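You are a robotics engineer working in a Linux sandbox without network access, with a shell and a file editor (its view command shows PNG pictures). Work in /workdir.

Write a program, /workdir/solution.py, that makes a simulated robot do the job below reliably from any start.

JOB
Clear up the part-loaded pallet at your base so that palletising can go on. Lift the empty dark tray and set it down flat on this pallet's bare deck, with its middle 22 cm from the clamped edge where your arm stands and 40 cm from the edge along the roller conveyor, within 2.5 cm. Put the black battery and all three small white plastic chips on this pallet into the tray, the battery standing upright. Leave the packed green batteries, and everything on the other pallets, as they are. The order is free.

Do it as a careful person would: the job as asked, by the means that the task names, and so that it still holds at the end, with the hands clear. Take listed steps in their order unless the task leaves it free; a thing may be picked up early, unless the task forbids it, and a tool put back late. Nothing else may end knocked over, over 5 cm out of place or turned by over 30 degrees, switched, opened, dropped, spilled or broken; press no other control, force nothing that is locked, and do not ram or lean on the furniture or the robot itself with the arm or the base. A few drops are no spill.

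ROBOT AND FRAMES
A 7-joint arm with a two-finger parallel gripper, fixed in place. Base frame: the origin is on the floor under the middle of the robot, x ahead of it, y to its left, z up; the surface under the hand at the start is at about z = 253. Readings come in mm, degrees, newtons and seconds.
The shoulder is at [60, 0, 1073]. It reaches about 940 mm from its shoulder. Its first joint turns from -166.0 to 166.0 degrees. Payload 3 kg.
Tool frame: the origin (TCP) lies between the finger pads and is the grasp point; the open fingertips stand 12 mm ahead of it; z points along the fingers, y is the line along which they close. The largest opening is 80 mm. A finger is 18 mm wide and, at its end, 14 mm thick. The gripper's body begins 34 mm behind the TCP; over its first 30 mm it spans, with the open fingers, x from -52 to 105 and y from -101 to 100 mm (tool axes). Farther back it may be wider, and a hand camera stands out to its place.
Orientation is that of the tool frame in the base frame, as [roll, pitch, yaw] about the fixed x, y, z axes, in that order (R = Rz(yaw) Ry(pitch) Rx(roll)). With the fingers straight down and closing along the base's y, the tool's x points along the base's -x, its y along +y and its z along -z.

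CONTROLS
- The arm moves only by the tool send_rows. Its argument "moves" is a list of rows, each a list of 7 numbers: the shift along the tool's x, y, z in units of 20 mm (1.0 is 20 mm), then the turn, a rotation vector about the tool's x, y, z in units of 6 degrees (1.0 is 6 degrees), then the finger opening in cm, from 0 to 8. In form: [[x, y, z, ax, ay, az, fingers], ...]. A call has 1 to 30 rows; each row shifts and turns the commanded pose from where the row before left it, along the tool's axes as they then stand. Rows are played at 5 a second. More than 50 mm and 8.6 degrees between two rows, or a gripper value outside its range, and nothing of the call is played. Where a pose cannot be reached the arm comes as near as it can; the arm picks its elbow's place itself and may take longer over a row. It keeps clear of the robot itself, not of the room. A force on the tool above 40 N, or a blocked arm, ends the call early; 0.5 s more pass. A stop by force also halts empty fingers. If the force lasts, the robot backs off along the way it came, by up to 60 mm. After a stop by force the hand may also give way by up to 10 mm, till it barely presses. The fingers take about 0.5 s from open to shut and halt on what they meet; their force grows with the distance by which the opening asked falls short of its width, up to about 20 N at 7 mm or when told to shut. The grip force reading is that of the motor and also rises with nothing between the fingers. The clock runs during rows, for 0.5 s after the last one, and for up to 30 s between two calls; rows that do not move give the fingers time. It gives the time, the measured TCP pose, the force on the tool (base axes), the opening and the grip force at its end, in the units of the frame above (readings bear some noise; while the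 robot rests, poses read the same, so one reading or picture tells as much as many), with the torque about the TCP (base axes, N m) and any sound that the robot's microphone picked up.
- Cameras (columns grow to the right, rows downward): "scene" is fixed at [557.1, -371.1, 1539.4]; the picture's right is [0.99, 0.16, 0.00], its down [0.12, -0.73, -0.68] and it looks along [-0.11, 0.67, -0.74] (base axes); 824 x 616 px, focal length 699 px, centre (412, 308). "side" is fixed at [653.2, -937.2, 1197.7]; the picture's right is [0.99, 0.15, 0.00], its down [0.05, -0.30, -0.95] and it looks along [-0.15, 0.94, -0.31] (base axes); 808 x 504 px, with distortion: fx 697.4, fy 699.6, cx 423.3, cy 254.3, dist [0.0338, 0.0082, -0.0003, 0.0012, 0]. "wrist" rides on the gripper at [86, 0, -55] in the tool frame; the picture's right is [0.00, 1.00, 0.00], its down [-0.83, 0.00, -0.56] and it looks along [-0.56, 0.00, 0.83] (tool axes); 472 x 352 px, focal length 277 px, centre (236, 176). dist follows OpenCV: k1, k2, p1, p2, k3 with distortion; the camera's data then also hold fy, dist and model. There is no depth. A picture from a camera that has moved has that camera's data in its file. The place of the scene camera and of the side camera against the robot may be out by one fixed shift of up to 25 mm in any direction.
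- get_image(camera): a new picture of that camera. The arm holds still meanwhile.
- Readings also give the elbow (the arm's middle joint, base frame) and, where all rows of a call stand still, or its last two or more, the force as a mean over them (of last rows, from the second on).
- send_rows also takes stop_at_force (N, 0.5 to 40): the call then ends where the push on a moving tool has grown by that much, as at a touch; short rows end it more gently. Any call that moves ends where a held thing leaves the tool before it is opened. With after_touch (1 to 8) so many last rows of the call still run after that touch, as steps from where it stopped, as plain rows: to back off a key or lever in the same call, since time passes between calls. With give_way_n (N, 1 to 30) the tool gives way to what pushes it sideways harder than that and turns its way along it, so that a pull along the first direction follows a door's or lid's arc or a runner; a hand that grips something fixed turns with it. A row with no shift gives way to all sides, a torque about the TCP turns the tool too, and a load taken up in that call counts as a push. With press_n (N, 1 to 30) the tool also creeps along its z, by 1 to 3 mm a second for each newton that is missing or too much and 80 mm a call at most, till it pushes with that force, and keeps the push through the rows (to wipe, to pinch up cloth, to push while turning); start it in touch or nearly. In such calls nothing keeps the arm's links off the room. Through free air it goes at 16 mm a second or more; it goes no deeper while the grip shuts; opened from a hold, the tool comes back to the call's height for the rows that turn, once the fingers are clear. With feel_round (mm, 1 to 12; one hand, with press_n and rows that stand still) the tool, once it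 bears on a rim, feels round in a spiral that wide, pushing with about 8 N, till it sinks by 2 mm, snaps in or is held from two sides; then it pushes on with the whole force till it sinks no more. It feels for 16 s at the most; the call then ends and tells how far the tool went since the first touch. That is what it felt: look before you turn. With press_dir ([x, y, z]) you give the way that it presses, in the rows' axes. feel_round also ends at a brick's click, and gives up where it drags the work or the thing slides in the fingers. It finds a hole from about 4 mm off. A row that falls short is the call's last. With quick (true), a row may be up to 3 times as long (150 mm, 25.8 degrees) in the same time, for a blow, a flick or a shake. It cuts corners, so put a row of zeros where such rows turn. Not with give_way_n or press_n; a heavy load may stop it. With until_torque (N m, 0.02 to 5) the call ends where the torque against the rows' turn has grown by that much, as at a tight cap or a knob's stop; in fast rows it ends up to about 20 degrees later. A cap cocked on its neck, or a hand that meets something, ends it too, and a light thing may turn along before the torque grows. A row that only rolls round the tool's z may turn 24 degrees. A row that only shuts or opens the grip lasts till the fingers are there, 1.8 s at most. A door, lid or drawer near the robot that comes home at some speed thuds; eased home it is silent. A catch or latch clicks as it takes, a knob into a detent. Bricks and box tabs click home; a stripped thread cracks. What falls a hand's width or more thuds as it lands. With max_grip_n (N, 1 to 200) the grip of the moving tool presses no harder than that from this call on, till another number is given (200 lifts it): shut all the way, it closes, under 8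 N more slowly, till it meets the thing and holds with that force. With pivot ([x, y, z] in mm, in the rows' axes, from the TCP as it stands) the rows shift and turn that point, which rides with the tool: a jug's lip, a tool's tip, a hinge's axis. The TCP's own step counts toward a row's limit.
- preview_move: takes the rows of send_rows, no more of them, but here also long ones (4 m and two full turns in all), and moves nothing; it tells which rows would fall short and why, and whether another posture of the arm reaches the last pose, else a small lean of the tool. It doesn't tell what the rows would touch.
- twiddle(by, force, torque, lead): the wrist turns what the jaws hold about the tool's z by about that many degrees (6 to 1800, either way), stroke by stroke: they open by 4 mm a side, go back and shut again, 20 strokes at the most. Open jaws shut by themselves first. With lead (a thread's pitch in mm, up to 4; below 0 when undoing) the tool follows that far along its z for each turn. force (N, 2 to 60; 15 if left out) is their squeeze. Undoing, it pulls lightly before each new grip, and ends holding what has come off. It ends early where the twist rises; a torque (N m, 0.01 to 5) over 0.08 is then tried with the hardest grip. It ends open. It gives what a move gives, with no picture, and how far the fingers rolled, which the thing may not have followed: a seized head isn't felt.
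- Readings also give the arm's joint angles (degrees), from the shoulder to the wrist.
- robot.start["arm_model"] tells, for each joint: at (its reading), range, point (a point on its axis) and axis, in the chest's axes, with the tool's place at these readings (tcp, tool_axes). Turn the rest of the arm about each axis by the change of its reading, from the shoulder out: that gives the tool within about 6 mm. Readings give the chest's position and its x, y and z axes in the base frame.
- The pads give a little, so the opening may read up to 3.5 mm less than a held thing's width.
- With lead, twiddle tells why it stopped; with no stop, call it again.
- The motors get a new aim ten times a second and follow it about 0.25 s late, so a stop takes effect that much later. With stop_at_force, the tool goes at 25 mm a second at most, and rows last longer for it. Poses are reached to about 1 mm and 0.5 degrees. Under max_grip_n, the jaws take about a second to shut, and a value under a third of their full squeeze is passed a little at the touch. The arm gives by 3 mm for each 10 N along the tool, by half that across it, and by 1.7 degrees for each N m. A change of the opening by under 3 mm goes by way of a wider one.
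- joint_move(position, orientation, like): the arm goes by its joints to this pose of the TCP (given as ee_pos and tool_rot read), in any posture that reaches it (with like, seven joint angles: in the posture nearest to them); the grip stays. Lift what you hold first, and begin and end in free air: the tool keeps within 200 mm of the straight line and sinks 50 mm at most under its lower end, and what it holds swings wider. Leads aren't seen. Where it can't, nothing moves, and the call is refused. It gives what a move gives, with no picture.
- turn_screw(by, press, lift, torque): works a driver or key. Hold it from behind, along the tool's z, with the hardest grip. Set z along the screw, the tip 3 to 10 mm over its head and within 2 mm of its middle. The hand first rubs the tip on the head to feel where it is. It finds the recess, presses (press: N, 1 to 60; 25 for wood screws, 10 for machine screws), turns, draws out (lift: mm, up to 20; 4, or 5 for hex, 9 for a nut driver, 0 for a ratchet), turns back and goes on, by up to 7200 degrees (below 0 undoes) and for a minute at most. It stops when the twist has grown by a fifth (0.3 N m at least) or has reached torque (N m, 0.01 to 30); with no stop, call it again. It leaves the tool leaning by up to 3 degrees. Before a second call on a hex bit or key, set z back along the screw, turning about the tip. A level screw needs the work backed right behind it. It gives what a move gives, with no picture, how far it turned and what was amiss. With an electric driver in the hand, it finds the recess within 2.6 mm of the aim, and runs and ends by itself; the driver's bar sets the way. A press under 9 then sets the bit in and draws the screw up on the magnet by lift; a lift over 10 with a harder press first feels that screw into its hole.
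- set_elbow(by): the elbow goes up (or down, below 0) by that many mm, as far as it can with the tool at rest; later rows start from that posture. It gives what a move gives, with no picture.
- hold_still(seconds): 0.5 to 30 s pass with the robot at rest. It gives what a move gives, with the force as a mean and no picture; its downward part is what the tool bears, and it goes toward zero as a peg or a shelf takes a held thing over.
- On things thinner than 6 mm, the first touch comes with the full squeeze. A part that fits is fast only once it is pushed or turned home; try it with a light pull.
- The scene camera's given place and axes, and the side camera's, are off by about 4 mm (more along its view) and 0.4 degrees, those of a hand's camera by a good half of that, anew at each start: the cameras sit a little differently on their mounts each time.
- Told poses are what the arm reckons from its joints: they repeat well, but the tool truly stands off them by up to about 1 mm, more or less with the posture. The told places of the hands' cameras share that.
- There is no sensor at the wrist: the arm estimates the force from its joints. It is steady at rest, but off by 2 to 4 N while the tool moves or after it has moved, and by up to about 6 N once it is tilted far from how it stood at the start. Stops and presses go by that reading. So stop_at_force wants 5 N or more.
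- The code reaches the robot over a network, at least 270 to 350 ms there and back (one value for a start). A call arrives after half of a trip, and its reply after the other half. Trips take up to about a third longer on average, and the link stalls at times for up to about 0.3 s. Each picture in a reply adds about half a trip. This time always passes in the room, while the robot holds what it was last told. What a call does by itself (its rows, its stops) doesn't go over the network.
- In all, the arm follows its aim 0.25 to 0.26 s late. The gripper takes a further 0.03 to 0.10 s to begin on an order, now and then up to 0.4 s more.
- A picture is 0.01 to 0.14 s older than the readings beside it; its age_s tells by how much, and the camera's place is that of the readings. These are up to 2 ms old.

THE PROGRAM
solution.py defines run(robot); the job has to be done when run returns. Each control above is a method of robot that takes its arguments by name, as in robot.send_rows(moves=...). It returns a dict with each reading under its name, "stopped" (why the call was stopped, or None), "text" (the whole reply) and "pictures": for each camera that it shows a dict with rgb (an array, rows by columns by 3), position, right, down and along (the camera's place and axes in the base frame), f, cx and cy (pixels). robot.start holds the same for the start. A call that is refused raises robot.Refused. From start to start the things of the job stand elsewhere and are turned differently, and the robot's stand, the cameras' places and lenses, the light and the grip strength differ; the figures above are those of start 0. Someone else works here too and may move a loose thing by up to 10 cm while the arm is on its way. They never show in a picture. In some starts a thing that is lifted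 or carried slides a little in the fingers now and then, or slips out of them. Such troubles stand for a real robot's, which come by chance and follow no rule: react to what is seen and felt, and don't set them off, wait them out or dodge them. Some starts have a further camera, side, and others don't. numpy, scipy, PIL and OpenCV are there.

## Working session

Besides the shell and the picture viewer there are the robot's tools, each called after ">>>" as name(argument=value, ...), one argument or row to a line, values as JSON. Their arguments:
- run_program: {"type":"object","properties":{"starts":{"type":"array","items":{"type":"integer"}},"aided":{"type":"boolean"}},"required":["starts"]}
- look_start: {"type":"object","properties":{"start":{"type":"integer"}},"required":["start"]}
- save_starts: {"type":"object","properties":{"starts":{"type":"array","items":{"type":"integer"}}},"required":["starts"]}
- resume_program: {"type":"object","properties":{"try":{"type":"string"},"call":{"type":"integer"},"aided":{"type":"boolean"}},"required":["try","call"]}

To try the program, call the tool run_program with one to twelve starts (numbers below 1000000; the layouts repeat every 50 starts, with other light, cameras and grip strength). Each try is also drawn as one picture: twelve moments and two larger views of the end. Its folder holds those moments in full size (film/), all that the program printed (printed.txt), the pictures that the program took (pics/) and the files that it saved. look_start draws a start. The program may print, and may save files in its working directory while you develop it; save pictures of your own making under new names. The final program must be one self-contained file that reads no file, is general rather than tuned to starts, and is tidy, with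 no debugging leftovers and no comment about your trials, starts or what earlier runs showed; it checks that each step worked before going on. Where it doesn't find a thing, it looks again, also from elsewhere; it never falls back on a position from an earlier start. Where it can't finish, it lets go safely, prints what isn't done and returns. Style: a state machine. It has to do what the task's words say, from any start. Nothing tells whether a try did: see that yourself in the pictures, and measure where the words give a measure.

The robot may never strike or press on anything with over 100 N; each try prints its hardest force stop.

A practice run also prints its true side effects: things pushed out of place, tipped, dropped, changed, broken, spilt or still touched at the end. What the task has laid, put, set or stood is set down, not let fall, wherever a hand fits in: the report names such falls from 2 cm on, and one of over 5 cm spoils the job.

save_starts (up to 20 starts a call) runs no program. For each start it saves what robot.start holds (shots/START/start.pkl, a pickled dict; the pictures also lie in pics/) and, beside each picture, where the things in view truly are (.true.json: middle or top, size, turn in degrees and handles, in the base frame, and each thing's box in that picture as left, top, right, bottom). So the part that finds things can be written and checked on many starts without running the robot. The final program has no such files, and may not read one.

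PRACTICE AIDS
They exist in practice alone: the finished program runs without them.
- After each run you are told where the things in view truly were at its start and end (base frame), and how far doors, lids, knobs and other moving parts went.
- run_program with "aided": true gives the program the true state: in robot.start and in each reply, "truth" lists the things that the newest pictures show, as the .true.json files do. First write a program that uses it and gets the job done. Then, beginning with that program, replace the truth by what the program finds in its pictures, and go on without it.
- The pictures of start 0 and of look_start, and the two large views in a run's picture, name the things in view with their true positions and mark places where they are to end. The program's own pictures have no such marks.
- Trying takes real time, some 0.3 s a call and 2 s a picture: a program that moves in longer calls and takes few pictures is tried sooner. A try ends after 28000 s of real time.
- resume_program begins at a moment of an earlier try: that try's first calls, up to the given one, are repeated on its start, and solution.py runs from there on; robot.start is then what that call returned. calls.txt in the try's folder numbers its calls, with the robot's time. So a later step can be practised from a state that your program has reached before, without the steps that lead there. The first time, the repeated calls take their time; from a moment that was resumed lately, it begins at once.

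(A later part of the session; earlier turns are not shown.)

```bash
cd /workdir && wc -l src/*.py dev/hook.py && cat src/1_geometry.py src/2_vision.py
```

```text
  226 src/1_geometry.py
  251 src/2_vision.py
  136 src/3_arm.py
  195 src/4_plan.py
  309 src/5_job.py
   44 dev/hook.py
 1161 total
"""Clear the part-loaded pallet at the robot's base.

The job runs as a state machine (class Job): find the pallet, survey it, move aside
what lies in the tray's place, lift the empty tray over, then load the battery and
the chips into it and check the result.

All planning is done in the pallet frame, in mm and degrees: its origin is the corner
between the clamped edge and the conveyor edge, x runs from the clamped edge into the
pallet, y from the conveyor edge along the clamped one, and z is height over the floor.
"""
import copy
import enum
import itertools
from dataclasses import dataclass, replace

import cv2
import numpy as np
from scipy import ndimage
from scipy.spatial.transform import Rotation

# The task.
GOAL = np.array([220.0, 400.0])
GOAL_TOLERANCE = 25.0
CHIP_COUNT = 3

# The station.
DECK_Z = 620.0
DECK_WIDTH = 992.0
DECK_BEVEL = 3.0
BARE_DEPTH = 407.0          # from the clamped edge to the packed batteries
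PACK_TOP = 705.0
PACK_SPAN = (55.0, 975.0)
CLAMP_TOP = 642.0
CLAMPS_AT = (200.0, 840.0)
POST_TOP = 1010.0

# The things: length, width, height.
TRAY_SIZE = (416.0, 310.0, 50.0)
TRAY_RIM = 11.0             # width of the rim's flange
TRAY_WALL_INSET = 6.5       # from the rim's outer edge to the middle of the wall
TRAY_FLOOR = 3.0
BATTERY_SIZE = (103.0, 65.0, 94.0)
BATTERY_LID = (97.0, 59.0, 92.0)   # the outline of its top as seen from above
TERMINAL_AT = (42.0, 24.0)         # from its middle, along and across
CHIP_SIZE = (30.0, 20.0, 4.0)

# The robot.
TIP = 12.0                  # fingertips ahead of the TCP
FULL_OPENING = 80.0
CHIP_OPENING = 44.0
TRAY_OPENING = 50.0
HAND_LENGTH = 210.0         # from the TCP back to the wrist
WRIST_OFFSET = 88.0
WRIST_REACH = (225.0, 705.0)
TWIST_MIDDLE = 45.0         # the hand's heading against the arm's bearing, at mid range
TWIST_RANGE = 150.0
SHOULDER_AHEAD = 60.0
SHOULDER_OVER_STAND = 333.0
STAND_CENTRE, STAND_SIZE = (-20.0, 40.0), (370.0, 360.0)
CAMERA_AT = np.array([86.0, 0.0, -55.0])
CAMERA_AXES = np.array([[0.0, 1.0, 0.0], [-0.827, 0.0, -0.562], [-0.562, 0.0, 0.827]])

# Grips and distances.
TRAY_PINCH = 19.0           # height of the TCP over the tray's foot
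BATTERY_DEPTHS = (26.0, 17.0, 9.0, 2.0)   # of the TCP under the battery's top
FIRM_DEPTH = 15.0
CHIP_SQUEEZE = 6.0
FULL_SQUEEZE = 200.0
TRAVEL_Z = 800.0
CARRY_LIFT = 15.0
CHIP_RELEASE = 6.0          # over the tray's floor, which keeps the hand off the rim
LEAST_ROOM = 3.0
GOOD_ROOM = 10.0


# --------------------------------------------------------------------------- geometry

def wrap(angle, period=360.0):
    return (angle + period / 2) % period - period / 2


def turn2(angle):
    c, s = np.cos(np.radians(angle)), np.sin(np.radians(angle))
    return np.array([[c, -s], [s, c]])


def turn3(angle):
    return Rotation.from_euler("z", angle, degrees=True).as_matrix()


def at_height(xy, z):
    xy = np.asarray(xy, float)
    return np.concatenate([xy, np.full(xy.shape[:-1] + (1,), z)], axis=-1)


def grid(x_range, y_range, step):
    """Points of a regular grid, indexed [x, y, coordinate]."""
    xs, ys = (np.arange(lo, hi + 1e-6, step) for lo, hi in (x_range, y_range))
    return np.stack(np.meshgrid(xs, ys, indexing="ij"), axis=-1)


def block(x_range, y_range, z_range, step=8.0):
    """Points on the surface of an axis-parallel block."""
    axes = [np.linspace(lo, hi, int(np.ceil((hi - lo) / step)) + 1)
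            for lo, hi in (x_range, y_range, z_range)]
    points = np.stack(np.meshgrid(*axes, indexing="ij"), axis=-1).reshape(-1, 3)
    outer = (points == points.min(axis=0)) | (points == points.max(axis=0))
    return points[outer.any(axis=1)]


@dataclass(eq=False)
class Box:
    """An upright box: middle, direction of its length, size and the height of its foot."""
    xy: np.ndarray
    yaw: float
    size: tuple
    foot: float = DECK_Z

    @property
    def top(self):
        return self.foot + self.size[2]

    def grown(self, by):
        length, width, height = self.size
        return replace(self, size=(length + 2 * by, width + 2 * by, height + by))

    def world(self, local):
        return self.xy + np.asarray(local, float) @ turn2(self.yaw).T

    def gap(self, xy):
        """How far points lie outside the footprint; below zero inside it."""
        local = (np.asarray(xy, float) - self.xy) @ turn2(self.yaw)
        return (np.abs(local) - np.array(self.size[:2]) / 2).max(axis=-1)

    def outline(self, count=9, share=1.0):
        """Points along the four sides of the footprint, and the outward normals there."""
        half = np.array(self.size[:2]) / 2
        along = np.linspace(-share, share, count)[:, None]
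        sides = np.array([[1.0, 0.0], [0.0, 1.0], [-1.0, 0.0], [0.0, -1.0]])
        local = np.concatenate([(n + along * n[::-1]) * half for n in sides])
        return self.world(local), np.repeat(sides, count, axis=0) @ turn2(self.yaw).T

    def gap_to(self, other):
        return min(self.gap(other.outline()[0]).min(), other.gap(self.outline()[0]).min())

    def meets(self, eye, rays, grow):
        """Which rays from the eye run into the box, grown by so much all round."""
        half = np.array(self.size) / 2
        start = (eye - [*self.xy, self.foot + half[2]]) @ turn3(self.yaw)
        rays = rays @ turn3(self.yaw) + 1e-9
        ends = [(side * (half + grow) - start) / rays for side in (-1, 1)]
        return np.maximum(np.minimum(*ends).max(axis=-1), 0) < np.maximum(*ends).min(axis=-1)

    def corners(self, grow=0.0):
        half = np.array(self.size[:2]) / 2 + grow
        xy = self.world(half * [[1, 1], [1, -1], [-1, -1], [-1, 1]])
        return np.concatenate([at_height(xy, self.foot), at_height(xy, self.top)])


def span(x_range, y_range, top):
    """The box over the given ranges that reaches from the deck up to the given height."""
    low, high = np.array([x_range, y_range], float).T
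    return Box((low + high) / 2, 0.0, (*(high - low), top - DECK_Z))


@dataclass(eq=False)
class Pose:
    """The TCP, the direction the hand's camera faces, and the fingers' lean that way."""
    xyz: np.ndarray
    heading: float
    lean: float = 0.0

    def __post_init__(self):
        self.xyz = np.array(self.xyz, float)

    @property
    def axes(self):
        lean = Rotation.from_euler("y", -self.lean, degrees=True).as_matrix()
        return turn3(self.heading) @ lean @ np.diag([-1.0, 1.0, -1.0])

    @property
    def vector(self):
        return np.array([*self.xyz, self.heading, self.lean])

    @staticmethod
    def of(vector):
        return Pose(vector[:3], vector[3], vector[4])

    def raised(self, height):
        return replace(self, xyz=self.xyz + [0.0, 0.0, height])

    def at_z(self, z):
        return self.raised(z - self.xyz[2])

    def place(self, tool_points):
        return self.xyz + tool_points @ self.axes.T


@dataclass
class Frame:
    """Where the pallet frame lies in the base frame."""
    origin: np.ndarray
    yaw: float

    def from_base(self, point):
        return (np.asarray(point, float) - [*self.origin, 0.0]) @ turn3(self.yaw)


def finger_blocks(opening):
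    """Ranges in the tool frame of each finger's tip and shaft."""
    half = opening / 2
    for side in (-1, 1):
        yield (-9, 9), sorted([side * half, side * (half + 14)]), (-8, TIP)
        yield (-11, 11), sorted([side * half, side * (half + 27)]), (-34, -8)


HAND_BODY = np.concatenate([
    block((-22, 22), (-101, 101), (-50, -34)),
    block((-28, 28), (-101, 101), (-80, -50)),
    block((-32, 32), (-101, 104), (-140, -80), 16),
    block((-54, -30), (-14, 14), (-90, -50)),
    block((75, 110), (-16, 16), (-90, -50)),
    block((30, 80), (-6, 6), (-108, -70)),
    block((-46, 46), (-46, 46), (-250, -108), 24),
])
WRIST_BODY = block((-62, 62), (-62, 62), (-66, 66), 24)


# ----------------------------------------------------------------------------- vision

class View:
    """A picture, split into green, dark and white, with its camera's place."""

    def __init__(self, picture, opening=None):
        """The opening is given for the hand's camera, so that the fingers are left out."""
        self.picture = picture
        self.axes = np.array([picture["right"], picture["down"], picture["along"]], float)
        rgb = cv2.GaussianBlur(np.asarray(picture["rgb"], np.float32), (0, 0), 0.6)
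        value = rgb.max(axis=2)
        excess = (rgb[..., 1] - np.maximum(rgb[..., 0], rgb[..., 2])) / (rgb[..., 1] + 12)
        self.green = np.clip((excess - 0.10) / 0.12, 0, 1)
        plainly_green = value[self.green > 0.9]
        level = (np.median(plainly_green) if plainly_green.size > 0.03 * value.size
                 else 2.5 * np.median(value))
        self.lit = np.clip((value / level - 0.40) / 0.4, 0, 1)
        light = np.clip((value / level - 0.70) / 0.2, 0, 1)
        self.dark = (1 - self.green) * (1 - light)
        self.white = (1 - self.green) * light
        self.seen = np.ones(value.shape, np.float32)
        if opening is not None:
            for ranges in finger_blocks(opening):
                corners = np.array(list(itertools.product(*ranges)), float)
                self._fill(self.seen, self._pixels((corners - CAMERA_AT) @ CAMERA_AXES.T))
            self.seen = cv2.erode(self.seen, np.ones((17, 17), np.uint8))

    @staticmethod
    def _fill(mask, pixels):
        hull = cv2.convexHull(np.clip(pixels, -5000, 5000).round().astype(np.int32))
        cv2.fillConvexPoly(mask, hull, 0)

    def _pixels(self, rays):
        depth = np.maximum(rays[..., 2:], 1e-3)
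        centre = np.array([self.picture["cx"], self.picture["cy"]]) - 0.5
        return rays[..., :2] / depth * self.picture["f"] + centre

    def project(self, frame, points):
        eye = frame.from_base(self.picture["position"])
        return self._pixels((points - eye) @ (self.axes @ turn3(frame.yaw)).T)

    def sample(self, layer, frame, points):
        """A layer's values where a 2-D array of points shows; zero outside the picture."""
        pixels = np.clip(self.project(frame, points), -9, 9000).astype(np.float32)
        return cv2.remap(layer, pixels[..., 0], pixels[..., 1], cv2.INTER_LINEAR)

    def _shows(self, frame, box):
        """The pixels that look at a box."""
        rows, columns = np.indices(self.seen.shape) + 0.5
        rays = np.stack([columns - self.picture["cx"], rows - self.picture["cy"],
                         np.full(rows.shape, self.picture["f"])], axis=-1)
        eye = frame.from_base(self.picture["position"])
        return box.meets(eye, rays @ self.axes @ turn3(frame.yaw), 3.0)

    def within(self, frame, box):
        """This view, cut down to the part that shows the box."""
        view = copy.copy(self)
        view.seen = self.seen * self._shows(frame, box)
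        return view

    def without(self, frame, boxes):
        """This view, less the parts that show these boxes."""
        view = copy.copy(self)
        for box in boxes:
            view.seen = view.seen * ~self._shows(frame, box)
        return view


def evidence(views, layer, frame, points):
    """Per point +1 where the views show that colour, -1 where not, 0 where none sees it."""
    total = weight = 0.0
    for view in views:
        seen = view.sample(view.seen, frame, points)
        total = total + seen * (2 * view.sample(getattr(view, layer), frame, points) - 1)
        weight = weight + seen
    return (total / np.maximum(weight, 1.0)).astype(np.float32)


def best_match(views, layer, frame, z, template, template_at, centres, yaws, step):
    """Slide and turn a template over the plane at z; gives its score, place and yaw.

    The template's first cell lies at template_at from the place sought, and
    centres tells the ranges of x and y of that place as a function of the yaw.
    """
    best = (-np.inf, None, None)
    weights = (template / np.abs(template).sum()).astype(np.float32)
    extent = (np.array(template.shape) - 1) * step
    for yaw in yaws:
        low, high = centres(yaw)
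        cells = grid(*zip(low + template_at, high + template_at + extent), step)
        found = evidence(views, layer, frame, at_height(cells @ turn2(yaw).T, z))
        scores = cv2.matchTemplate(found, weights, cv2.TM_CCORR)
        index = np.unravel_index(scores.argmax(), scores.shape)
        if scores[index] > best[0]:
            best = (scores[index], turn2(yaw) @ (low + np.array(index) * step), yaw)
    return best


def fit_edges(views, layer, frame, z, points, normals, reach, tolerance):
    """Find where a colour ends near the given points of an outline.

    Only edges whose side face is turned away from the camera are used.
    Gives the shift and the turn about the origin that lay the outline on those edges,
    and which points agree with that; None if the edges don't fix both.
    """
    offsets = np.linspace(-reach, reach, 81)
    probes = at_height(points[:, None] + offsets[:, None] * normals[:, None], z)
    index, moved = [], []
    for view in views:
        values = view.sample(getattr(view, layer), frame, probes)
        seen = view.sample(view.seen, frame, probes) > 0.9
        running = np.cumsum((values - 0.5) * seen, axis=1)
        edge, peak = running.argmax(axis=1), running.max(axis=1)
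        eye = frame.from_base(view.picture["position"])
        hidden_side = ((eye[:2] - points) * normals).sum(axis=1) < 0.05 * (eye[2] - z)
        unbroken = seen[np.arange(len(points)), np.minimum(edge + 1, len(offsets) - 1)]
        sharp = hidden_side & unbroken & (peak > 3) & (peak - running[:, -1] > 3)
        index += list(np.flatnonzero(sharp))
        moved += list(offsets[edge[sharp]] + reach / 80)
    if len(index) < 8:
        return None
    middle = points.mean(axis=0)
    arms, normals, moved = points[index] - middle, normals[index], np.array(moved)
    radius = np.abs(arms).max()
    lever = (arms[:, 0] * normals[:, 1] - arms[:, 1] * normals[:, 0]) / radius
    rows = np.column_stack([normals, lever])
    weights = np.ones(len(moved))
    for scale in np.geomspace(reach, tolerance, 10):
        step = np.linalg.lstsq(rows * weights[:, None], moved * weights, rcond=None)[0]
        weights = 1 / (1 + ((rows @ step - moved) / scale) ** 2)
    close = np.abs(rows @ step - moved) < tolerance
    if close.sum() < 8 or np.linalg.svd(rows[close], compute_uv=False)[-1] < 0.7:
        return None
    turn = np.degrees(step[2] / radius)
    agree = np.isin(np.arange(len(points)), np.array(index)[close])
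    return middle + step[:2] - turn2(turn) @ middle, turn, agree


def rough_pallet(views):
    """The pallet frame to a few cm: a green deck with three edges, the robot at the middle one."""
    step, at = 20.0, np.array([-100.0, -100.0])
    cells = grid((-100, 700), (-100, DECK_WIDTH + 100), step)
    x, y = cells[..., 0], cells[..., 1]
    deck = (x >= 0) & (y >= 0) & (y <= DECK_WIDTH)
    template = np.where(deck, np.where(x < BARE_DEPTH, 1.0, 0.3), -2.0 * (x < BARE_DEPTH))
    corner_range = np.array([150.0, -1000.0]), np.array([550.0, -100.0])
    _, origin, yaw = best_match(views, "green", Frame(np.zeros(2), 0.0), DECK_Z,
                                template, at, lambda _: corner_range,
                                np.arange(-120, 121, 2.5), step)
    return Frame(origin, yaw)


def refine_pallet(views, frame):
    """The pallet frame from the deck's clamped edge and both side edges, or None."""
    along, across = np.linspace(40, DECK_WIDTH - 40, 40), np.linspace(40, 320, 20)
    points = np.array([(DECK_BEVEL, y) for y in along] + [(x, 0) for x in across]
                      + [(x, DECK_WIDTH) for x in across], float)
    normals = np.array([(-1, 0)] * 40 + [(0, -1)] * 20 + [(0, 1)] * 20, float)
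    for reach in (110.0, 50.0, 20.0):
        fit = fit_edges(views, "green", frame, DECK_Z, points, normals, reach, 12.0)
        if fit is None:
            return None
        shift, turn, agree = fit
        frame = Frame(frame.origin + turn2(frame.yaw) @ shift, frame.yaw + turn)
    return frame if min(agree[:40].mean(), agree[40:60].mean()) > 0.5 else None


def centres_within(x_range, y_range):
    region = np.array(list(itertools.product(x_range, y_range)), float)
    return lambda yaw: ((region @ turn2(yaw)).min(axis=0), (region @ turn2(yaw)).max(axis=0))


def snap_to_edges(views, frame, box, reaches, tolerance):
    """The box laid on the edges of a dark top close by, or None."""
    for reach in reaches:
        fit = fit_edges(views, "dark", frame, box.top, *box.outline(20, 0.8), reach, tolerance)
        if fit is None:
            return None
        shift, turn, _ = fit
        box = replace(box, xy=turn2(turn) @ box.xy + shift, yaw=box.yaw + turn)
    return box


def find_dark_box(views, frame, size, foot, x_range, y_range, yaws):
    """The box with a dark top that stands within the ranges, or None."""
    step = size[1] / 22
    half = np.array(size[:2]) / 2
    cells = grid(*zip(-half - 3.5 * step, half + 3.5 * step), step)
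    depth = (half - np.abs(cells)).min(axis=-1)
    template = np.where(depth < 0, -1.0, np.where(depth < 4 * step, 1.0, 0.3))
    score, xy, yaw = best_match(views, "dark", frame, foot + size[2], template, cells[0, 0],
                                centres_within(x_range, y_range), yaws, step)
    box = snap_to_edges(views, frame, Box(xy, yaw, size, foot),
                        (2 * step + 6, step + 6), 2 + step / 2)
    note("dark box", size[0], foot, score, box)
    if box is None or score < 0.5:
        return None
    footprint = at_height(box.world(grid(*zip(-0.8 * half, 0.8 * half), step)), foot)
    note("  lit under", (evidence(views, "lit", frame, footprint) > 0).mean())
    return box if (evidence(views, "lit", frame, footprint) > 0).mean() < 0.25 else None


def find_battery_in(tray, views, frame):
    """The battery standing in the tray, or None. Dark on dark, only its terminals show."""
    step, (along, across) = 2.0, TERMINAL_AT
    foot = tray.foot + TRAY_FLOOR
    z = foot + BATTERY_LID[2]
    cells = grid((-along - 16, along + 16), (-16, 16), step)
    off = np.hypot(np.abs(cells[..., 0]) - along, cells[..., 1])
    spots, rings = off < 4.1, (off > 10) & (off < 15)
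    corners = tray.corners()
    region = centres_within(*zip(corners.min(axis=0)[:2], corners.max(axis=0)[:2]))
    views = [view.within(frame, replace(tray, size=(*tray.size[:2], BATTERY_SIZE[2])))
             for view in views]
    score, xy, yaw = best_match(views, "white", frame, z, spots / spots.sum() - rings / rings.sum(),
                                cells[0, 0], region, np.arange(0, 180, 3), step)
    note("terminals", score, xy, yaw)
    if score < 0.6 or tray.gap(xy) > 0:
        return None
    # The plus terminal sits on a lighter pad, which tells on which side of them the lid is.
    pads = [at_height(xy + (grid((-9, 9), (-9, 9), 1.0) + [side * along, 0]) @ turn2(yaw).T, z)
            for side in (-1, 1)]
    plus, minus = (evidence(views, "lit", frame, pad).mean() for pad in pads)
    note("  pads", plus, minus)
    yaw += 0 if plus > minus else 180
    return Box(xy + turn2(yaw) @ [0.0, across], yaw, BATTERY_SIZE, foot)


def find_chips(view, frame, floor):
    """White flakes that lie on top of the given box; gives each with its area in square mm."""
    corners = floor.corners()
    cells = grid(*zip(corners.min(axis=0)[:2], corners.max(axis=0)[:2]), 1.0)
    points = at_height(cells, floor.top + CHIP_SIZE[2])
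    eye = frame.from_base(view.picture["position"])
    steep = np.linalg.norm(cells - eye[:2], axis=-1) < 1.4 * (eye[2] - floor.top)
    seen = (view.sample(view.seen, frame, points) > 0.9) & steep & (floor.gap(cells) < 0)
    white = (view.sample(view.white, frame, points) > 0.6) & seen
    disc = cv2.getStructuringElement(cv2.MORPH_ELLIPSE, (11, 11))
    solid = cv2.morphologyEx(white.astype(np.uint8), cv2.MORPH_OPEN, disc, borderValue=0)
    labels, count = ndimage.label(solid)
    yaws = np.arange(0, 180, 3.0)
    chips = []
    for label in range(1, count + 1):
        xy = cells[labels == label]
        widths = [np.ptp(xy @ turn2(yaw)[:, 1]) for yaw in yaws]
        if len(xy) > 130 and max(widths) < 65:
            chip = Box(xy.mean(axis=0), yaws[np.argmin(widths)], CHIP_SIZE, floor.top)
            chips.append((len(xy), chip))
    return chips
```

```bash
cd /workdir && cat src/3_arm.py src/4_plan.py
```

```text
# ------------------------------------------------------------------------------- arm

class Trouble(Exception):
    """A step did not go as planned."""


class Arm:
    """Moves the hand through poses in the pallet frame and keeps the last reading."""

    def __init__(self, robot):
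        self.robot = robot
        self.reading = robot.start
        self.frame = Frame(np.zeros(2), 0.0)
        self.opening = FULL_OPENING

    @property
    def width(self):
        return self.reading["gripper_width"]

    @property
    def load(self):
        return -self.reading["force"][2]

    @property
    def shoulder(self):
        chest = np.array(self.reading["chest position"])
        return self.frame.from_base(chest + [SHOULDER_AHEAD, 0.0, 0.0])

    @property
    def axes(self):
        in_base = Rotation.from_euler("xyz", self.reading["tool_rot"], degrees=True)
        return turn3(-self.frame.yaw) @ in_base.as_matrix()

    @property
    def pose(self):
        axes = self.axes
        heading = np.degrees(np.arctan2(-axes[0, 1], axes[1, 1]))
        lean = np.degrees(np.arctan2(turn3(heading)[:, 0] @ axes[:, 2], -axes[2, 2]))
        return self.unwound(Pose(self.frame.from_base(self.reading["ee_pos"]), heading, lean))

    def wrist(self, pose):
        fingers = pose.axes[:, 2]
        back = pose.xyz - HAND_LENGTH * fingers
        inward = self.shoulder - back
        inward -= (inward @ fingers) * fingers
        return back + WRIST_OFFSET * inward / np.linalg.norm(inward)

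    def twist(self, pose):
        """How far the last joint stands from the middle of its range."""
        x, y, _ = pose.xyz - HAND_LENGTH * pose.axes[:, 2] - self.shoulder
        return wrap(pose.heading - np.degrees(np.arctan2(y, x)) - TWIST_MIDDLE)

    def unwound(self, pose):
        """The same pose, its heading counted so that no turn crosses the last joint's stop."""
        x, y, _ = pose.xyz - HAND_LENGTH * pose.axes[:, 2] - self.shoulder
        bearing = np.degrees(np.arctan2(y, x))
        return replace(pose, heading=bearing + TWIST_MIDDLE + self.twist(pose))

    def within_reach(self, pose, margin=0.0):
        stretch = np.linalg.norm(self.wrist(pose) - self.shoulder)
        return (WRIST_REACH[0] + margin < stretch < WRIST_REACH[1] - margin
                and abs(self.twist(pose)) < TWIST_RANGE - margin)

    def _between(self, path, step, turn):
        """The path from the present pose on, cut into steps."""
        poses, last = [], self.pose.vector
        for goal in path:
            goal = self.unwound(goal).vector
            count = max(np.linalg.norm(goal[:3] - last[:3]) / step,
                        np.linalg.norm(goal[3:] - last[3:]) / turn)
            poses += map(Pose.of, np.linspace(last, goal, int(count) + 2)[1:])
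            last = goal
        return poses

    def _rows(self, poses):
        rows, xyz, axes = [], self.pose.xyz, self.axes
        for pose in poses:
            shift = axes.T @ (pose.xyz - xyz)
            spin = Rotation.from_matrix(axes.T @ pose.axes).as_rotvec(degrees=True)
            rows.append([*map(float, shift / 20), *map(float, spin / 6), self.opening / 10])
            xyz, axes = pose.xyz, pose.axes
        return rows

    def _play(self, path, step, **options):
        """Follow a path; tells whether it was played to its end."""
        poses = self._between(path, step, 7.0)
        for first in range(0, len(poses), 30):
            part = poses[first:first + 30]
            self.reading = self.robot.send_rows(moves=self._rows(part), **options)
            if self.reading["stopped"]:
                return False
            if np.linalg.norm(self.pose.xyz - part[-1].xyz) > 8:
                raise Trouble("the arm fell short of its aim")
        return True

    def move(self, *path, step=40.0):
        if not self._play(path, step):
            raise Trouble(f"a move was cut short: {self.reading['stopped']}")

    def feel(self, *path, force, step=5.0):
        """Move slowly and stop at a touch; tells whether there was one."""
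        touched = not self._play(path, step, stop_at_force=force)
        if touched and self.opening == 0 and self.width < 1.0:
            raise Trouble("the held thing slipped out")
        return touched

    def over(self, goal):
        """The way of the empty hand: up, across above everything, and down to the goal."""
        ends = [pose.at_z(max(pose.xyz[2], TRAVEL_Z)) for pose in (self.pose, goal)]
        return [*ends, goal]

    def can_follow(self, path):
        reply = self.robot.preview_move(moves=self._rows(self._between(path, 200.0, 30.0)))
        return "would fall short" not in reply

    def set_fingers(self, opening, squeeze=FULL_SQUEEZE):
        self.opening = opening
        self.reading = self.robot.send_rows(moves=[[0, 0, 0, 0, 0, 0, opening / 10]] * 4,
                                            max_grip_n=squeeze)

    def keep_elbow_up(self):
        out = (self.wrist(self.pose) - self.shoulder)[:2]
        elbow = (self.frame.from_base(self.reading["elbow"]) - self.shoulder)[:2]
        if abs(turn2(90) @ out @ elbow) > 90 * np.linalg.norm(out):
            self.reading = self.robot.set_elbow(by=300)

    def look(self):
        picture = self.robot.get_image(camera="wrist")["pictures"]["wrist"]
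        return View(picture, self.width)

    def look_from(self, pose):
        self.move(*self.over(pose))
        self.keep_elbow_up()
        return self.look()


# --------------------------------------------------------------------------- planning

PACK = span((BARE_DEPTH, 1200), PACK_SPAN, PACK_TOP)
POST = span((0, 400), (DECK_WIDTH + 160, DECK_WIDTH + 400), POST_TOP)
CLAMPS = [span((-160, 0), (y - 70, y + 70), CLAMP_TOP) for y in CLAMPS_AT]
GOAL_TRAY = Box(GOAL, 90.0, TRAY_SIZE)


def clearance(points, boxes):
    """The least distance of the points from the boxes, each taken as reaching to the floor."""
    return min((np.maximum(box.gap(points[:, :2]), points[:, 2] - box.top).min() for box in boxes),
               default=np.inf)


def lift_needed(points, boxes, beside, below):
    """How far the points must rise to pass over the boxes."""
    lifts = [box.top + below - points[box.gap(points[:, :2]) < beside, 2].min(initial=np.inf)
             for box in boxes]
    return max(lifts)


def tray_walls(tray):
    length, width, height = tray.size
    thick = TRAY_RIM + 4
    return [Box(tray.world(side * middle), tray.yaw, (*size, height), tray.foot)
            for middle, size in ((np.array([0, width - thick]) / 2, (length, thick)),
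                                 (np.array([length - thick, 0]) / 2, (thick, width)))
            for side in (-1, 1)]


def is_battery(thing):
    return thing.size == BATTERY_SIZE


def opening_for(thing):
    return FULL_OPENING if is_battery(thing) else CHIP_OPENING


@dataclass
class Scene:
    """The loose things as last seen."""
    tray: Box
    battery: Box
    chips: list

    @property
    def things(self):
        return [self.battery, *self.chips]

    def loaded(self, thing):
        return self.tray.gap(thing.xy) < 0


class Planner:
    """Finds grasps, places and paths that keep the hand off everything else."""

    def __init__(self, arm, scene, thing):
        self.arm, self.scene, self.thing = arm, scene, thing
        self.others = [other for other in scene.things if other is not thing]
        stand = Box(arm.frame.from_base([*STAND_CENTRE, 0.0])[:2], -arm.frame.yaw,
                    (*STAND_SIZE, 0.0), arm.shoulder[2] - SHOULDER_OVER_STAND)
        self.chips = [other for other in self.others if not is_battery(other)]
        self.obstacles = [PACK, POST, *CLAMPS, stand, *tray_walls(scene.tray),
                          *filter(is_battery, self.others)]
        self.fingers = np.concatenate([block(*ranges, 6.0)
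                                       for ranges in finger_blocks(opening_for(thing))])

    def body(self, pose):
        return np.concatenate([pose.place(HAND_BODY), self.arm.wrist(pose) + WRIST_BODY])

    def hand(self, pose):
        return np.concatenate([self.body(pose), pose.place(self.fingers)])

    def room(self, pose, also=()):
        """The hand's clearance at a pose; it may come closer to chips than to the rest."""
        over_deck = self.body(pose)[:, 2].min() - DECK_Z
        from_chips = clearance(pose.place(self.fingers), self.chips) + GOOD_ROOM / 2
        return min(over_deck, from_chips, clearance(self.hand(pose), [*self.obstacles, *also]))

    def _chip_grasps(self):
        chip = self.thing
        for turn, lean in itertools.product(range(0, 360, 10), (0, 10, -10, 18, -20, -30, -37)):
            pose = Pose(np.zeros(3), chip.yaw + turn, lean)
            tips = pose.place(np.array([[x, 0.0, TIP] for x in np.linspace(-9, 9, 19)]))
            lowest = tips[:, 2].min()
            pinch = tips[tips[:, 2] < lowest + CHIP_SIZE[2] / 2, :2].mean(axis=0)
            pose.xyz = np.array([*(chip.xy - pinch), chip.foot - lowest])
            # A chip squirts out of a pinch on its ends, and of a skew pinch by leaning fingers.
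            skew = abs(wrap(turn, 180))
            yield 0.8 * abs(lean) + skew * (0.2 + 0.03 * abs(lean)) + max(0, skew - 45), pose

    def _battery_grasps(self):
        battery = self.thing
        for turn, lean, depth in itertools.product((0, 180), (0, 15, -15, -30), BATTERY_DEPTHS):
            pose = Pose([*battery.xy, battery.top - depth], battery.yaw + turn, lean)
            if clearance(self.body(pose), [battery]) > 5:
                yield 0.6 * abs(lean) + 1.5 * (BATTERY_DEPTHS[0] - depth), pose

    def grasps(self):
        """The possible grasps, the best first."""
        rated = []
        for cost, pose in self._battery_grasps() if is_battery(self.thing) else self._chip_grasps():
            if self.arm.within_reach(pose) and self.arm.within_reach(pose.at_z(TRAVEL_Z)):
                room = self.room(pose)
                if room > LEAST_ROOM:
                    cost += 4 * max(0.0, GOOD_ROOM - room) + 8 * (self.arm.twist(pose) / TWIST_RANGE) ** 4
                    rated.append((cost, self.arm.unwound(pose)))
        return [pose for _, pose in sorted(rated, key=lambda entry: entry[0])]

    def _way_to(self, spots):
        """The length of the way to each spot; one that passes the battery counts as longer."""
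        ways = spots - self.thing.xy
        lengths = np.linalg.norm(ways, axis=1)
        if is_battery(self.thing):
            return lengths
        along = self.thing.xy + np.linspace(0, 1, 21)[:, None, None] * ways
        return lengths + 4 * np.maximum(0, 110 - self.scene.battery.gap(along).min(axis=0))

    def _tray_spots(self):
        """The battery belongs in the tray's middle, the chips at its ends."""
        scene = self.scene
        local = grid((-160, 160), (-100, 100), 20.0).reshape(-1, 2)
        if is_battery(self.thing):
            return scene.tray.world(local), 5 * np.linalg.norm(local, axis=1)
        if not scene.loaded(scene.battery):
            local = local[np.abs(local[:, 0]) > 100]
        return scene.tray.world(local), self._way_to(scene.tray.world(local))

    def _parking_spots(self):
        spots = grid((100, 300), (70, DECK_WIDTH - 80), 20.0).reshape(-1, 2)
        apart = 75 + self.thing.size[0] / 2
        free = (GOAL_TRAY.gap(spots) > apart) & (self.scene.tray.gap(spots) > apart)
        spots = spots[free & (np.linalg.norm(spots - self.thing.xy, axis=1) > 50)]
        return spots, self._way_to(spots)

    def place(self, grasp, into_tray):
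        """Where the thing is to stand and the hand's pose there, or None."""
        thing = self.thing
        spots, costs = self._tray_spots() if into_tray else self._parking_spots()
        if into_tray:
            floor, spacing, room = self.scene.tray.foot + TRAY_FLOOR, 15, LEAST_ROOM + 1
            also = [other.grown(GOOD_ROOM) for other in self.others if is_battery(other)]
        else:
            floor, spacing, room = DECK_Z, 45, 2 * GOOD_ROOM
            also = tray_walls(GOAL_TRAY)
        rise = floor - thing.foot + (0 if is_battery(thing) else CHIP_RELEASE if into_tray else 2)
        turns = np.arange(-180, 180, 22.5)
        costs = costs[:, None] + 0.4 * np.abs(turns)
        for index in np.argsort(costs, axis=None):
            xy, turn = spots[index // len(turns)], turns[index % len(turns)]
            target = Box(xy, thing.yaw + turn, thing.size, floor)
            tcp = xy + turn2(turn) @ (grasp.xyz[:2] - thing.xy)
            pose = Pose([*tcp, grasp.xyz[2] + rise], grasp.heading + turn, grasp.lean)
            if (all(target.gap_to(other) > spacing for other in self.others)
                    and self.arm.within_reach(pose, margin=15) and self.room(pose, also) > room):
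                return target, self.arm.unwound(pose)
        return None

    def low_path(self, start, end):
        """A way that keeps the held thing just above whatever it passes.

        It leaves room for the battery to slide down to the fingertips.
        """
        thing = self.thing
        slide = max(0.0, thing.top - start.xyz[2] + TIP - 8) if is_battery(thing) else 0.0
        local = block(*[(-size / 2, size / 2) for size in thing.size[:2]], (-slide, thing.size[2]))
        held = (np.column_stack([thing.world(local[:, :2]), thing.foot + local[:, 2]])
                - start.xyz) @ start.axes
        change = end.vector - start.vector
        count = int(max(np.linalg.norm(change[:3]) / 15, abs(change[3]) / 5)) + 2
        poses = [Pose.of(vector) for vector in np.linspace(start.vector, end.vector, count)]
        lifts = [lift_needed(np.concatenate([self.hand(pose), pose.place(held)]),
                             self.obstacles + self.chips, GOOD_ROOM, CARRY_LIFT) for pose in poses]
        lifts = ndimage.maximum_filter1d(np.maximum(lifts, CARRY_LIFT + slide), 3)
        ramps = lifts - 15.0 * np.abs(np.arange(count)[:, None] - np.arange(count))
        return [pose.raised(lift) for pose, lift in zip(poses, ramps.max(axis=1))]


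def tray_grasp(tray):
    """The pinch on the middle of the long wall that faces the robot."""
    across = wrap(tray.yaw - 90, 180)
    xy = tray.xy - turn2(across) @ [TRAY_SIZE[1] / 2 - TRAY_WALL_INSET, 0.0]
    return Pose([*xy, tray.foot + TRAY_PINCH], across + 90)


def tray_sag(width):
    """The angle at which the tray hangs: its wall levers the fingers apart."""
    return max(0.0, np.degrees(np.arctan((width - 2.7) / 18)))


def far_edges(sag):
    """Reach and height, from the pinch, of the foot and the rim of the tray's far wall."""
    return np.array([[294.0, -TRAY_PINCH], [302.0, TRAY_SIZE[2] - TRAY_PINCH]]) @ turn2(-sag).T
```

```bash
cd /workdir && cat src/5_job.py dev/hook.py dev/mk.sh dev/ed.py dev/lg.sh
```

```text
# ---------------------------------------------------------------------- state machine

DECK_VIEWS = [Pose([170, y, 1060], 0, -24) for y in (760, 520, 280)]
FURTHER_VIEWS = [Pose([290, 900, 960], 0, -34), Pose([40, 900, 960], 0, -10),
                 Pose([260, 400, 960], 0, -34), Pose([100, 150, 960], 0, -24)]
PACK_VIEW = Pose([400, 530, 1020], 0, -8)


class State(enum.Enum):
    FIND_PALLET = enum.auto()
    SURVEY = enum.auto()
    CHOOSE = enum.auto()
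    APPROACH = enum.auto()
    GRIP = enum.auto()
    CARRY = enum.auto()
    SET_DOWN = enum.auto()
    GRIP_TRAY = enum.auto()
    CARRY_TRAY = enum.auto()
    LAY_TRAY = enum.auto()
    RECOVER = enum.auto()
    GIVE_UP = enum.auto()
    DONE = enum.auto()


@dataclass
class Errand:
    """One thing's move: how it is gripped, where it goes and the hand's pose there."""
    planner: Planner
    grasp: Pose
    target: Box
    release: Pose

    @property
    def thing(self):
        return self.planner.thing


class Job:
    """Each state is a method that returns the next state or raises Trouble."""

    MAX_TROUBLES = 4
    MAX_SURVEYS = 40

    def __init__(self, robot):
        self.arm = Arm(robot)
        self.scene = None
        self.errand = None
        self.troubles = 0
        self.surveys = 0

    def run(self):
        state = State.FIND_PALLET
        while state is not State.DONE:
            try:
                state = getattr(self, state.name.lower())()
            except (Trouble, self.arm.robot.Refused) as trouble:
                print(f"{state.name}: {trouble}")
                self.troubles += 1
                if state is State.GIVE_UP:
                    return
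                state = State.RECOVER if self.troubles < self.MAX_TROUBLES else State.GIVE_UP

    # Looking.

    def find_pallet(self):
        arm = self.arm
        pictures = arm.robot.start["pictures"]
        arm.frame = rough_pallet([View(pictures["scene"]), View(pictures["wrist"], arm.width)])
        views = [arm.look_from(pose) for pose in DECK_VIEWS[::2]]
        frame = refine_pallet(views, arm.frame)
        if frame is None:
            raise Trouble("the pallet's edges were not found")
        arm.frame = frame
        return State.SURVEY

    def see_tray(self, views):
        frame = self.arm.frame
        return (find_dark_box(views, frame, TRAY_SIZE, DECK_Z, (100, 300), (180, 820),
                              np.arange(60, 121, 3))
                or find_dark_box([self.arm.look_from(PACK_VIEW)], frame, TRAY_SIZE, PACK_TOP,
                                 (400, 760), (330, 730), np.arange(45, 136, 3)))

    def see_battery(self, views, tray, x_range=(30, 380), y_range=(30, DECK_WIDTH - 30)):
        frame = self.arm.frame
        lid = find_dark_box([view.without(frame, [tray]) for view in views], frame,
                            BATTERY_LID, DECK_Z, x_range, y_range, np.arange(0, 180, 7.5))
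        if lid:
            return replace(lid, size=BATTERY_SIZE)
        return find_battery_in(tray, views, frame) if len(views) > 1 else None

    def see_chips(self, views, tray, battery):
        frame, found = self.arm.frame, []
        deck = span((DECK_BEVEL, BARE_DEPTH), (0, DECK_WIDTH), DECK_Z)
        hiding = [PACK] + ([battery] if battery else [])
        for view in views:
            found += find_chips(view.without(frame, [*hiding, tray]), frame, deck)
            if tray.foot == DECK_Z:
                floor = Box(tray.xy, tray.yaw, (TRAY_SIZE[0] - 20, TRAY_SIZE[1] - 20, TRAY_FLOOR))
                found += find_chips(view.without(frame, hiding), frame, floor)
        chips = []
        for area, chip in sorted(found, key=lambda entry: -entry[0]):
            note("chip", area, chip)
            if all(np.linalg.norm(chip.xy - other.xy) > 18 for other in chips):
                chips.append(chip)
        return chips

    def survey(self):
        arm = self.arm
        self.surveys += 1
        if self.surveys > self.MAX_SURVEYS:
            return State.GIVE_UP
        arm.opening = FULL_OPENING
        here = arm.pose.xyz
        views = [arm.look_from(pose) for pose in DECK_VIEWS[::1 if here[1] > DECK_WIDTH / 2 else -1]]
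        tray = self.see_tray(views)
        if tray is None:
            raise Trouble("the tray was not found")
        battery = self.see_battery(views, tray)
        chips = self.see_chips(views, tray, battery)
        for pose in FURTHER_VIEWS:
            if battery and len(chips) >= CHIP_COUNT:
                break
            views.append(arm.look_from(pose))
            battery = battery or self.see_battery(views, tray)
            chips = self.see_chips(views, tray, battery)
        if battery is None:
            raise Trouble("the battery was not found")
        self.scene = Scene(tray, battery, chips)
        return State.CHOOSE

    # Deciding.

    def tray_in_place(self, tolerance):
        tray = self.scene.tray
        return tray.foot == DECK_Z and np.linalg.norm(tray.xy - GOAL) < tolerance

    def plan(self, thing, into_tray):
        """An errand that takes the thing into the tray, or else aside; None if there is none."""
        planner = Planner(self.arm, self.scene, thing)
        for grasp in planner.grasps()[:8]:
            firm = not is_battery(thing) or thing.top - grasp.xyz[2] >= FIRM_DEPTH
            place = (into_tray and firm and planner.place(grasp, True)) or planner.place(grasp, False)
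            if place and self.arm.can_follow(self.arm.over(grasp)):
                return Errand(planner, grasp, *place)
        return None

    def choose(self):
        scene = self.scene
        loose = [thing for thing in scene.things if not scene.loaded(thing)]
        empty = len(loose) == len(scene.things)
        loading = self.tray_in_place(GOAL_TOLERANCE / 2 if empty else GOAL_TOLERANCE - 5)
        if loading:
            due = sorted(loose, key=lambda thing: scene.tray.gap(thing.xy))
        else:
            due = [thing for thing in loose if thing.gap_to(GOAL_TRAY) < 40]
        if not due:
            if not loading:
                return State.GRIP_TRAY
            if len(scene.chips) < CHIP_COUNT:
                raise Trouble("a chip was not found")
            print("The tray is in its place and holds the battery and all the chips.")
            return State.DONE
        for thing in due + [thing for thing in loose if is_battery(thing)]:
            self.errand = self.plan(thing, loading)
            if self.errand:
                return State.APPROACH
        raise Trouble("nothing that is due can be gripped")

    # Moving the battery or a chip.

    def approach(self):
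        """Hover over the thing and look at it closely, since it may have been moved."""
        arm, scene, errand = self.arm, self.scene, self.errand
        thing = errand.thing
        arm.opening = opening_for(thing)
        view = arm.look_from(errand.grasp.raised(85 if is_battery(thing) else 70))
        if is_battery(thing):
            seen = self.see_battery([view], scene.tray, *[(at - 40, at + 40) for at in thing.xy])
        else:
            seen = min(self.see_chips([view], scene.tray, scene.battery), default=None,
                       key=lambda chip: np.linalg.norm(chip.xy - thing.xy))
        if seen is None or np.linalg.norm(seen.xy - thing.xy) > 12:
            raise Trouble("it no longer lies where it was seen")
        turn = wrap(seen.yaw - thing.yaw, 180) if is_battery(thing) else 0.0
        if abs(turn) > 10:
            raise Trouble("it has been turned")
        errand.grasp = Pose(errand.grasp.xyz + [*(seen.xy - thing.xy), 0.0],
                            errand.grasp.heading + turn, errand.grasp.lean)
        thing.xy, thing.yaw = seen.xy, thing.yaw + turn
        return State.GRIP

    def holds(self, thing):
        low, high = (58, 72) if is_battery(thing) else (9, 34)
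        return low < self.arm.width < high

    def grip(self):
        arm, thing, grasp = self.arm, self.errand.thing, self.errand.grasp
        arm.move(grasp.at_z(arm.pose.xyz[2]))
        if arm.feel(grasp if is_battery(thing) else grasp.raised(6), force=10):
            raise Trouble("the hand met something on its way down")
        if is_battery(thing):
            arm.set_fingers(0.0)
        else:
            arm.feel(grasp.raised(-5), force=6, step=1.0)
            arm.set_fingers(0.0, CHIP_SQUEEZE)
        if not self.holds(thing):
            raise Trouble("the fingers missed it")
        return State.CARRY

    def carry(self):
        arm, errand = self.arm, self.errand
        path = errand.planner.low_path(errand.grasp, errand.release)
        arm.move(path[0], step=6.0)
        if not self.holds(errand.thing):
            raise Trouble("it did not come up with the hand")
        arm.move(*path[1:], step=25.0)
        if not self.holds(errand.thing):
            raise Trouble("it was lost on the way")
        return State.SET_DOWN

    def set_down(self):
        arm, errand = self.arm, self.errand
        if is_battery(errand.thing):
            arm.feel(errand.release.raised(-8), force=10, step=2.0)
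        else:
            arm.feel(errand.release, force=8, step=3.0)
        if not self.holds(errand.thing):
            raise Trouble("it was lost on the way down")
        arm.set_fingers(opening_for(errand.thing))
        arm.move(arm.pose.raised(40), step=12.0)
        return State.SURVEY

    # Moving the tray.

    def grip_tray(self):
        arm, tray = self.arm, self.scene.tray
        grasp = tray_grasp(tray)
        arm.opening = TRAY_OPENING
        view = arm.look_from(grasp.raised(190))
        seen = snap_to_edges([view], arm.frame, tray, (25, 15), 6)
        note("tray close", seen)
        if seen is None or np.linalg.norm(seen.xy - tray.xy) > 12:
            raise Trouble("it no longer lies where it was seen")
        arm.move(grasp.raised(60))
        if arm.feel(grasp, force=10) and arm.pose.xyz[2] > grasp.xyz[2] + 6:
            raise Trouble("the hand met something on its way down")
        arm.set_fingers(0.0)
        if not 1.0 < arm.width < 8.0:
            raise Trouble("the fingers missed the tray's wall")
        return State.CARRY_TRAY

    def carry_tray(self):
        arm, tray = self.arm, self.scene.tray
        start = tray_grasp(tray)
        clear_of = (DECK_Z if tray.foot == DECK_Z else self.scene.battery.top) + 36
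        for _ in range(8):
            height = clear_of - far_edges(tray_sag(arm.width) + 3)[0, 1]
            if height < arm.pose.xyz[2] + 4:
                break
            arm.move(start.at_z(height), step=8.0)
            note("sag", tray_sag(arm.width), arm.pose.xyz[2], arm.load)
        if arm.width < 1.0:
            raise Trouble("the tray did not come up with the hand")
        end = tray_grasp(GOAL_TRAY)
        (foot, _), (rim, _) = far_edges(tray_sag(arm.width))
        ahead = min(far_edges(0)[0, 0] - foot, BARE_DEPTH - 30 - rim - end.xyz[0])
        arm.move(Pose([end.xyz[0] + ahead, end.xyz[1], arm.pose.xyz[2]], end.heading), step=14.0)
        if arm.width < 1.0:
            raise Trouble("the tray was lost on the way")
        return State.LAY_TRAY

    def lay_tray(self):
        """Land the tray's far side first, then lower the near side towards the robot."""
        arm, end = self.arm, tray_grasp(GOAL_TRAY)
        landing = end.at_z(DECK_Z - far_edges(tray_sag(arm.width))[0, 1])
        landing.xyz[:2] = arm.pose.xyz[:2]
        if not arm.feel(landing.raised(5), end.raised(5), force=18):
            arm.feel(end.raised(-4), force=8, step=2.0)
        if arm.pose.xyz[2] > end.xyz[2] + 25:
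            raise Trouble("the tray met something on its way down")
        arm.set_fingers(TRAY_OPENING)
        arm.move(arm.pose.raised(60), step=12.0)
        return State.SURVEY

    # When something has gone wrong.

    def let_go(self):
        """Set down what the hand may hold, open it and draw it up."""
        arm = self.arm
        if arm.opening == 0:
            if arm.width > 1.0:
                arm.feel(arm.pose.at_z(DECK_Z + TIP - 4), force=10, step=3.0)
            arm.set_fingers(min(FULL_OPENING, arm.width + 30))
        arm.move(arm.pose.at_z(max(arm.pose.xyz[2], TRAVEL_Z)), step=15.0)

    def recover(self):
        self.let_go()
        return State.SURVEY

    def give_up(self):
        print("Not done.")
        self.let_go()
        return State.DONE


def run(robot):
    Job(robot).run()


# ---- development hook
import time as _time, builtins as _b
np.set_printoptions(suppress=True)
_log=open('log.txt','w'); _J={}
def _fmt(x):
    if isinstance(x,Box): return f'Box({x.xy.round(1)} {x.yaw:.0f} z{x.foot:.0f})'
    if isinstance(x,Pose): return f'Pose({x.xyz.round(1)} h{x.heading:.0f} l{x.lean:.0f})'
    if isinstance(x,(float,np.floating)): return f'{x:.2f}'
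    return str(x)
def note(*a):
    _log.write('    '+' '.join(map(_fmt,a))+'\n'); _log.flush()
def print(*a):
    note('PRINT',*a); _b.print(*a)
class _Spy:
    def __init__(s,r): s._r=r; s.start=r.start; s.Refused=r.Refused; s.n=0; s.last={}
    def __getattr__(s,k):
        f=getattr(s._r,k)
        def g(**kw):
            r=f(**kw); s.n+=1; j=_J['j']
            for t in r.get('truth') or []:
                if t['name'] in('dark tray','battery','plastic chip'):
                    c=j.arm.frame.from_base(t['centre']); key=(t['name'],tuple(t['centre']))
                    if key not in s.last: s.last[key]=1; note('   TRUE',t['name'],c.round(1),round(t['yaw']-j.arm.frame.yaw),'tilt',t['tilt'],'tcp',j.arm.frame.from_base(r.get('ee_pos',j.arm.reading['ee_pos'])).round(),'w',r.get('gripper_width'))
            if k=='get_image':
                note('#',s.n,'picture',kw)
            elif k=='preview_move':
                if 'would fall short' in r: note('#',s.n,'preview',r['text'][:200].replace('\n',' '))
            elif r.get('stopped') or 'sound' in r['text'] or k!='send_rows':
                note('#',s.n,k,j.arm.frame.from_base(r['ee_pos']).round(1),'F',r['force'],'w',r['gripper_width'],str(r['stopped'])[:110],[v for kk,v in r.items() if 'sound' in kk or 'hear' in kk])
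            return r
        return g
def _wrap(name):
    f=getattr(Job,name)
    def g(self):
        a=self.arm; note(f'== {name} call {a.robot.n} t={a.reading["clock"]}',a.pose,'w',a.width,'F',a.reading['force'],'q',np.round(a.reading['joint angles']).astype(int))
        if name=='approach': e=self.errand; note('errand',e.thing,e.grasp,'room',e.planner.room(e.grasp),'->',e.target,e.release)
        return f(self)
    setattr(Job,name,g)
for _s in State:
    if hasattr(Job,_s.name.lower()): _wrap(_s.name.lower())
def run(robot):
    j=_J['j']=Job(_Spy(robot)); j.run(); _b.print('troubles',j.troubles,'t',j.arm.reading['clock'])
cd /workdir; cat src/*.py dev/hook.py > solution.py; python3 -c "
import ast;ast.parse(open('solution.py').read())"; python3 -m pyflakes solution.py 2>/dev/null
def sub(p,a,b,n=1):
    p='/workdir/src/'+p; s=open(p).read(); assert a in s,(p,a); open(p,'w').write(s.replace(a,b) if n==0 else s.replace(a,b,n))
def cut(p,a,b,new):
    p='/workdir/src/'+p; s=open(p).read(); i=s.index(a); j=s.index(b,i) if b else len(s); open(p,'w').write(s[:i]+new+s[j:])
G,V,A,P,J='1_geometry.py','2_vision.py','3_arm.py','4_plan.py','5_job.py'
# usage: lg.sh run pattern before after
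grep -v "picture\|dark box\|lit under\|   chip \|pads\|terminals" /workdir/runs/$1/log.txt | grep -B${3:-6} -A${4:-2} -- "$2" | sed 's/the force on the tool changed by as much as was asked.*/TOUCH/; s/^ *//' | cut -c1-${5:-190}
```

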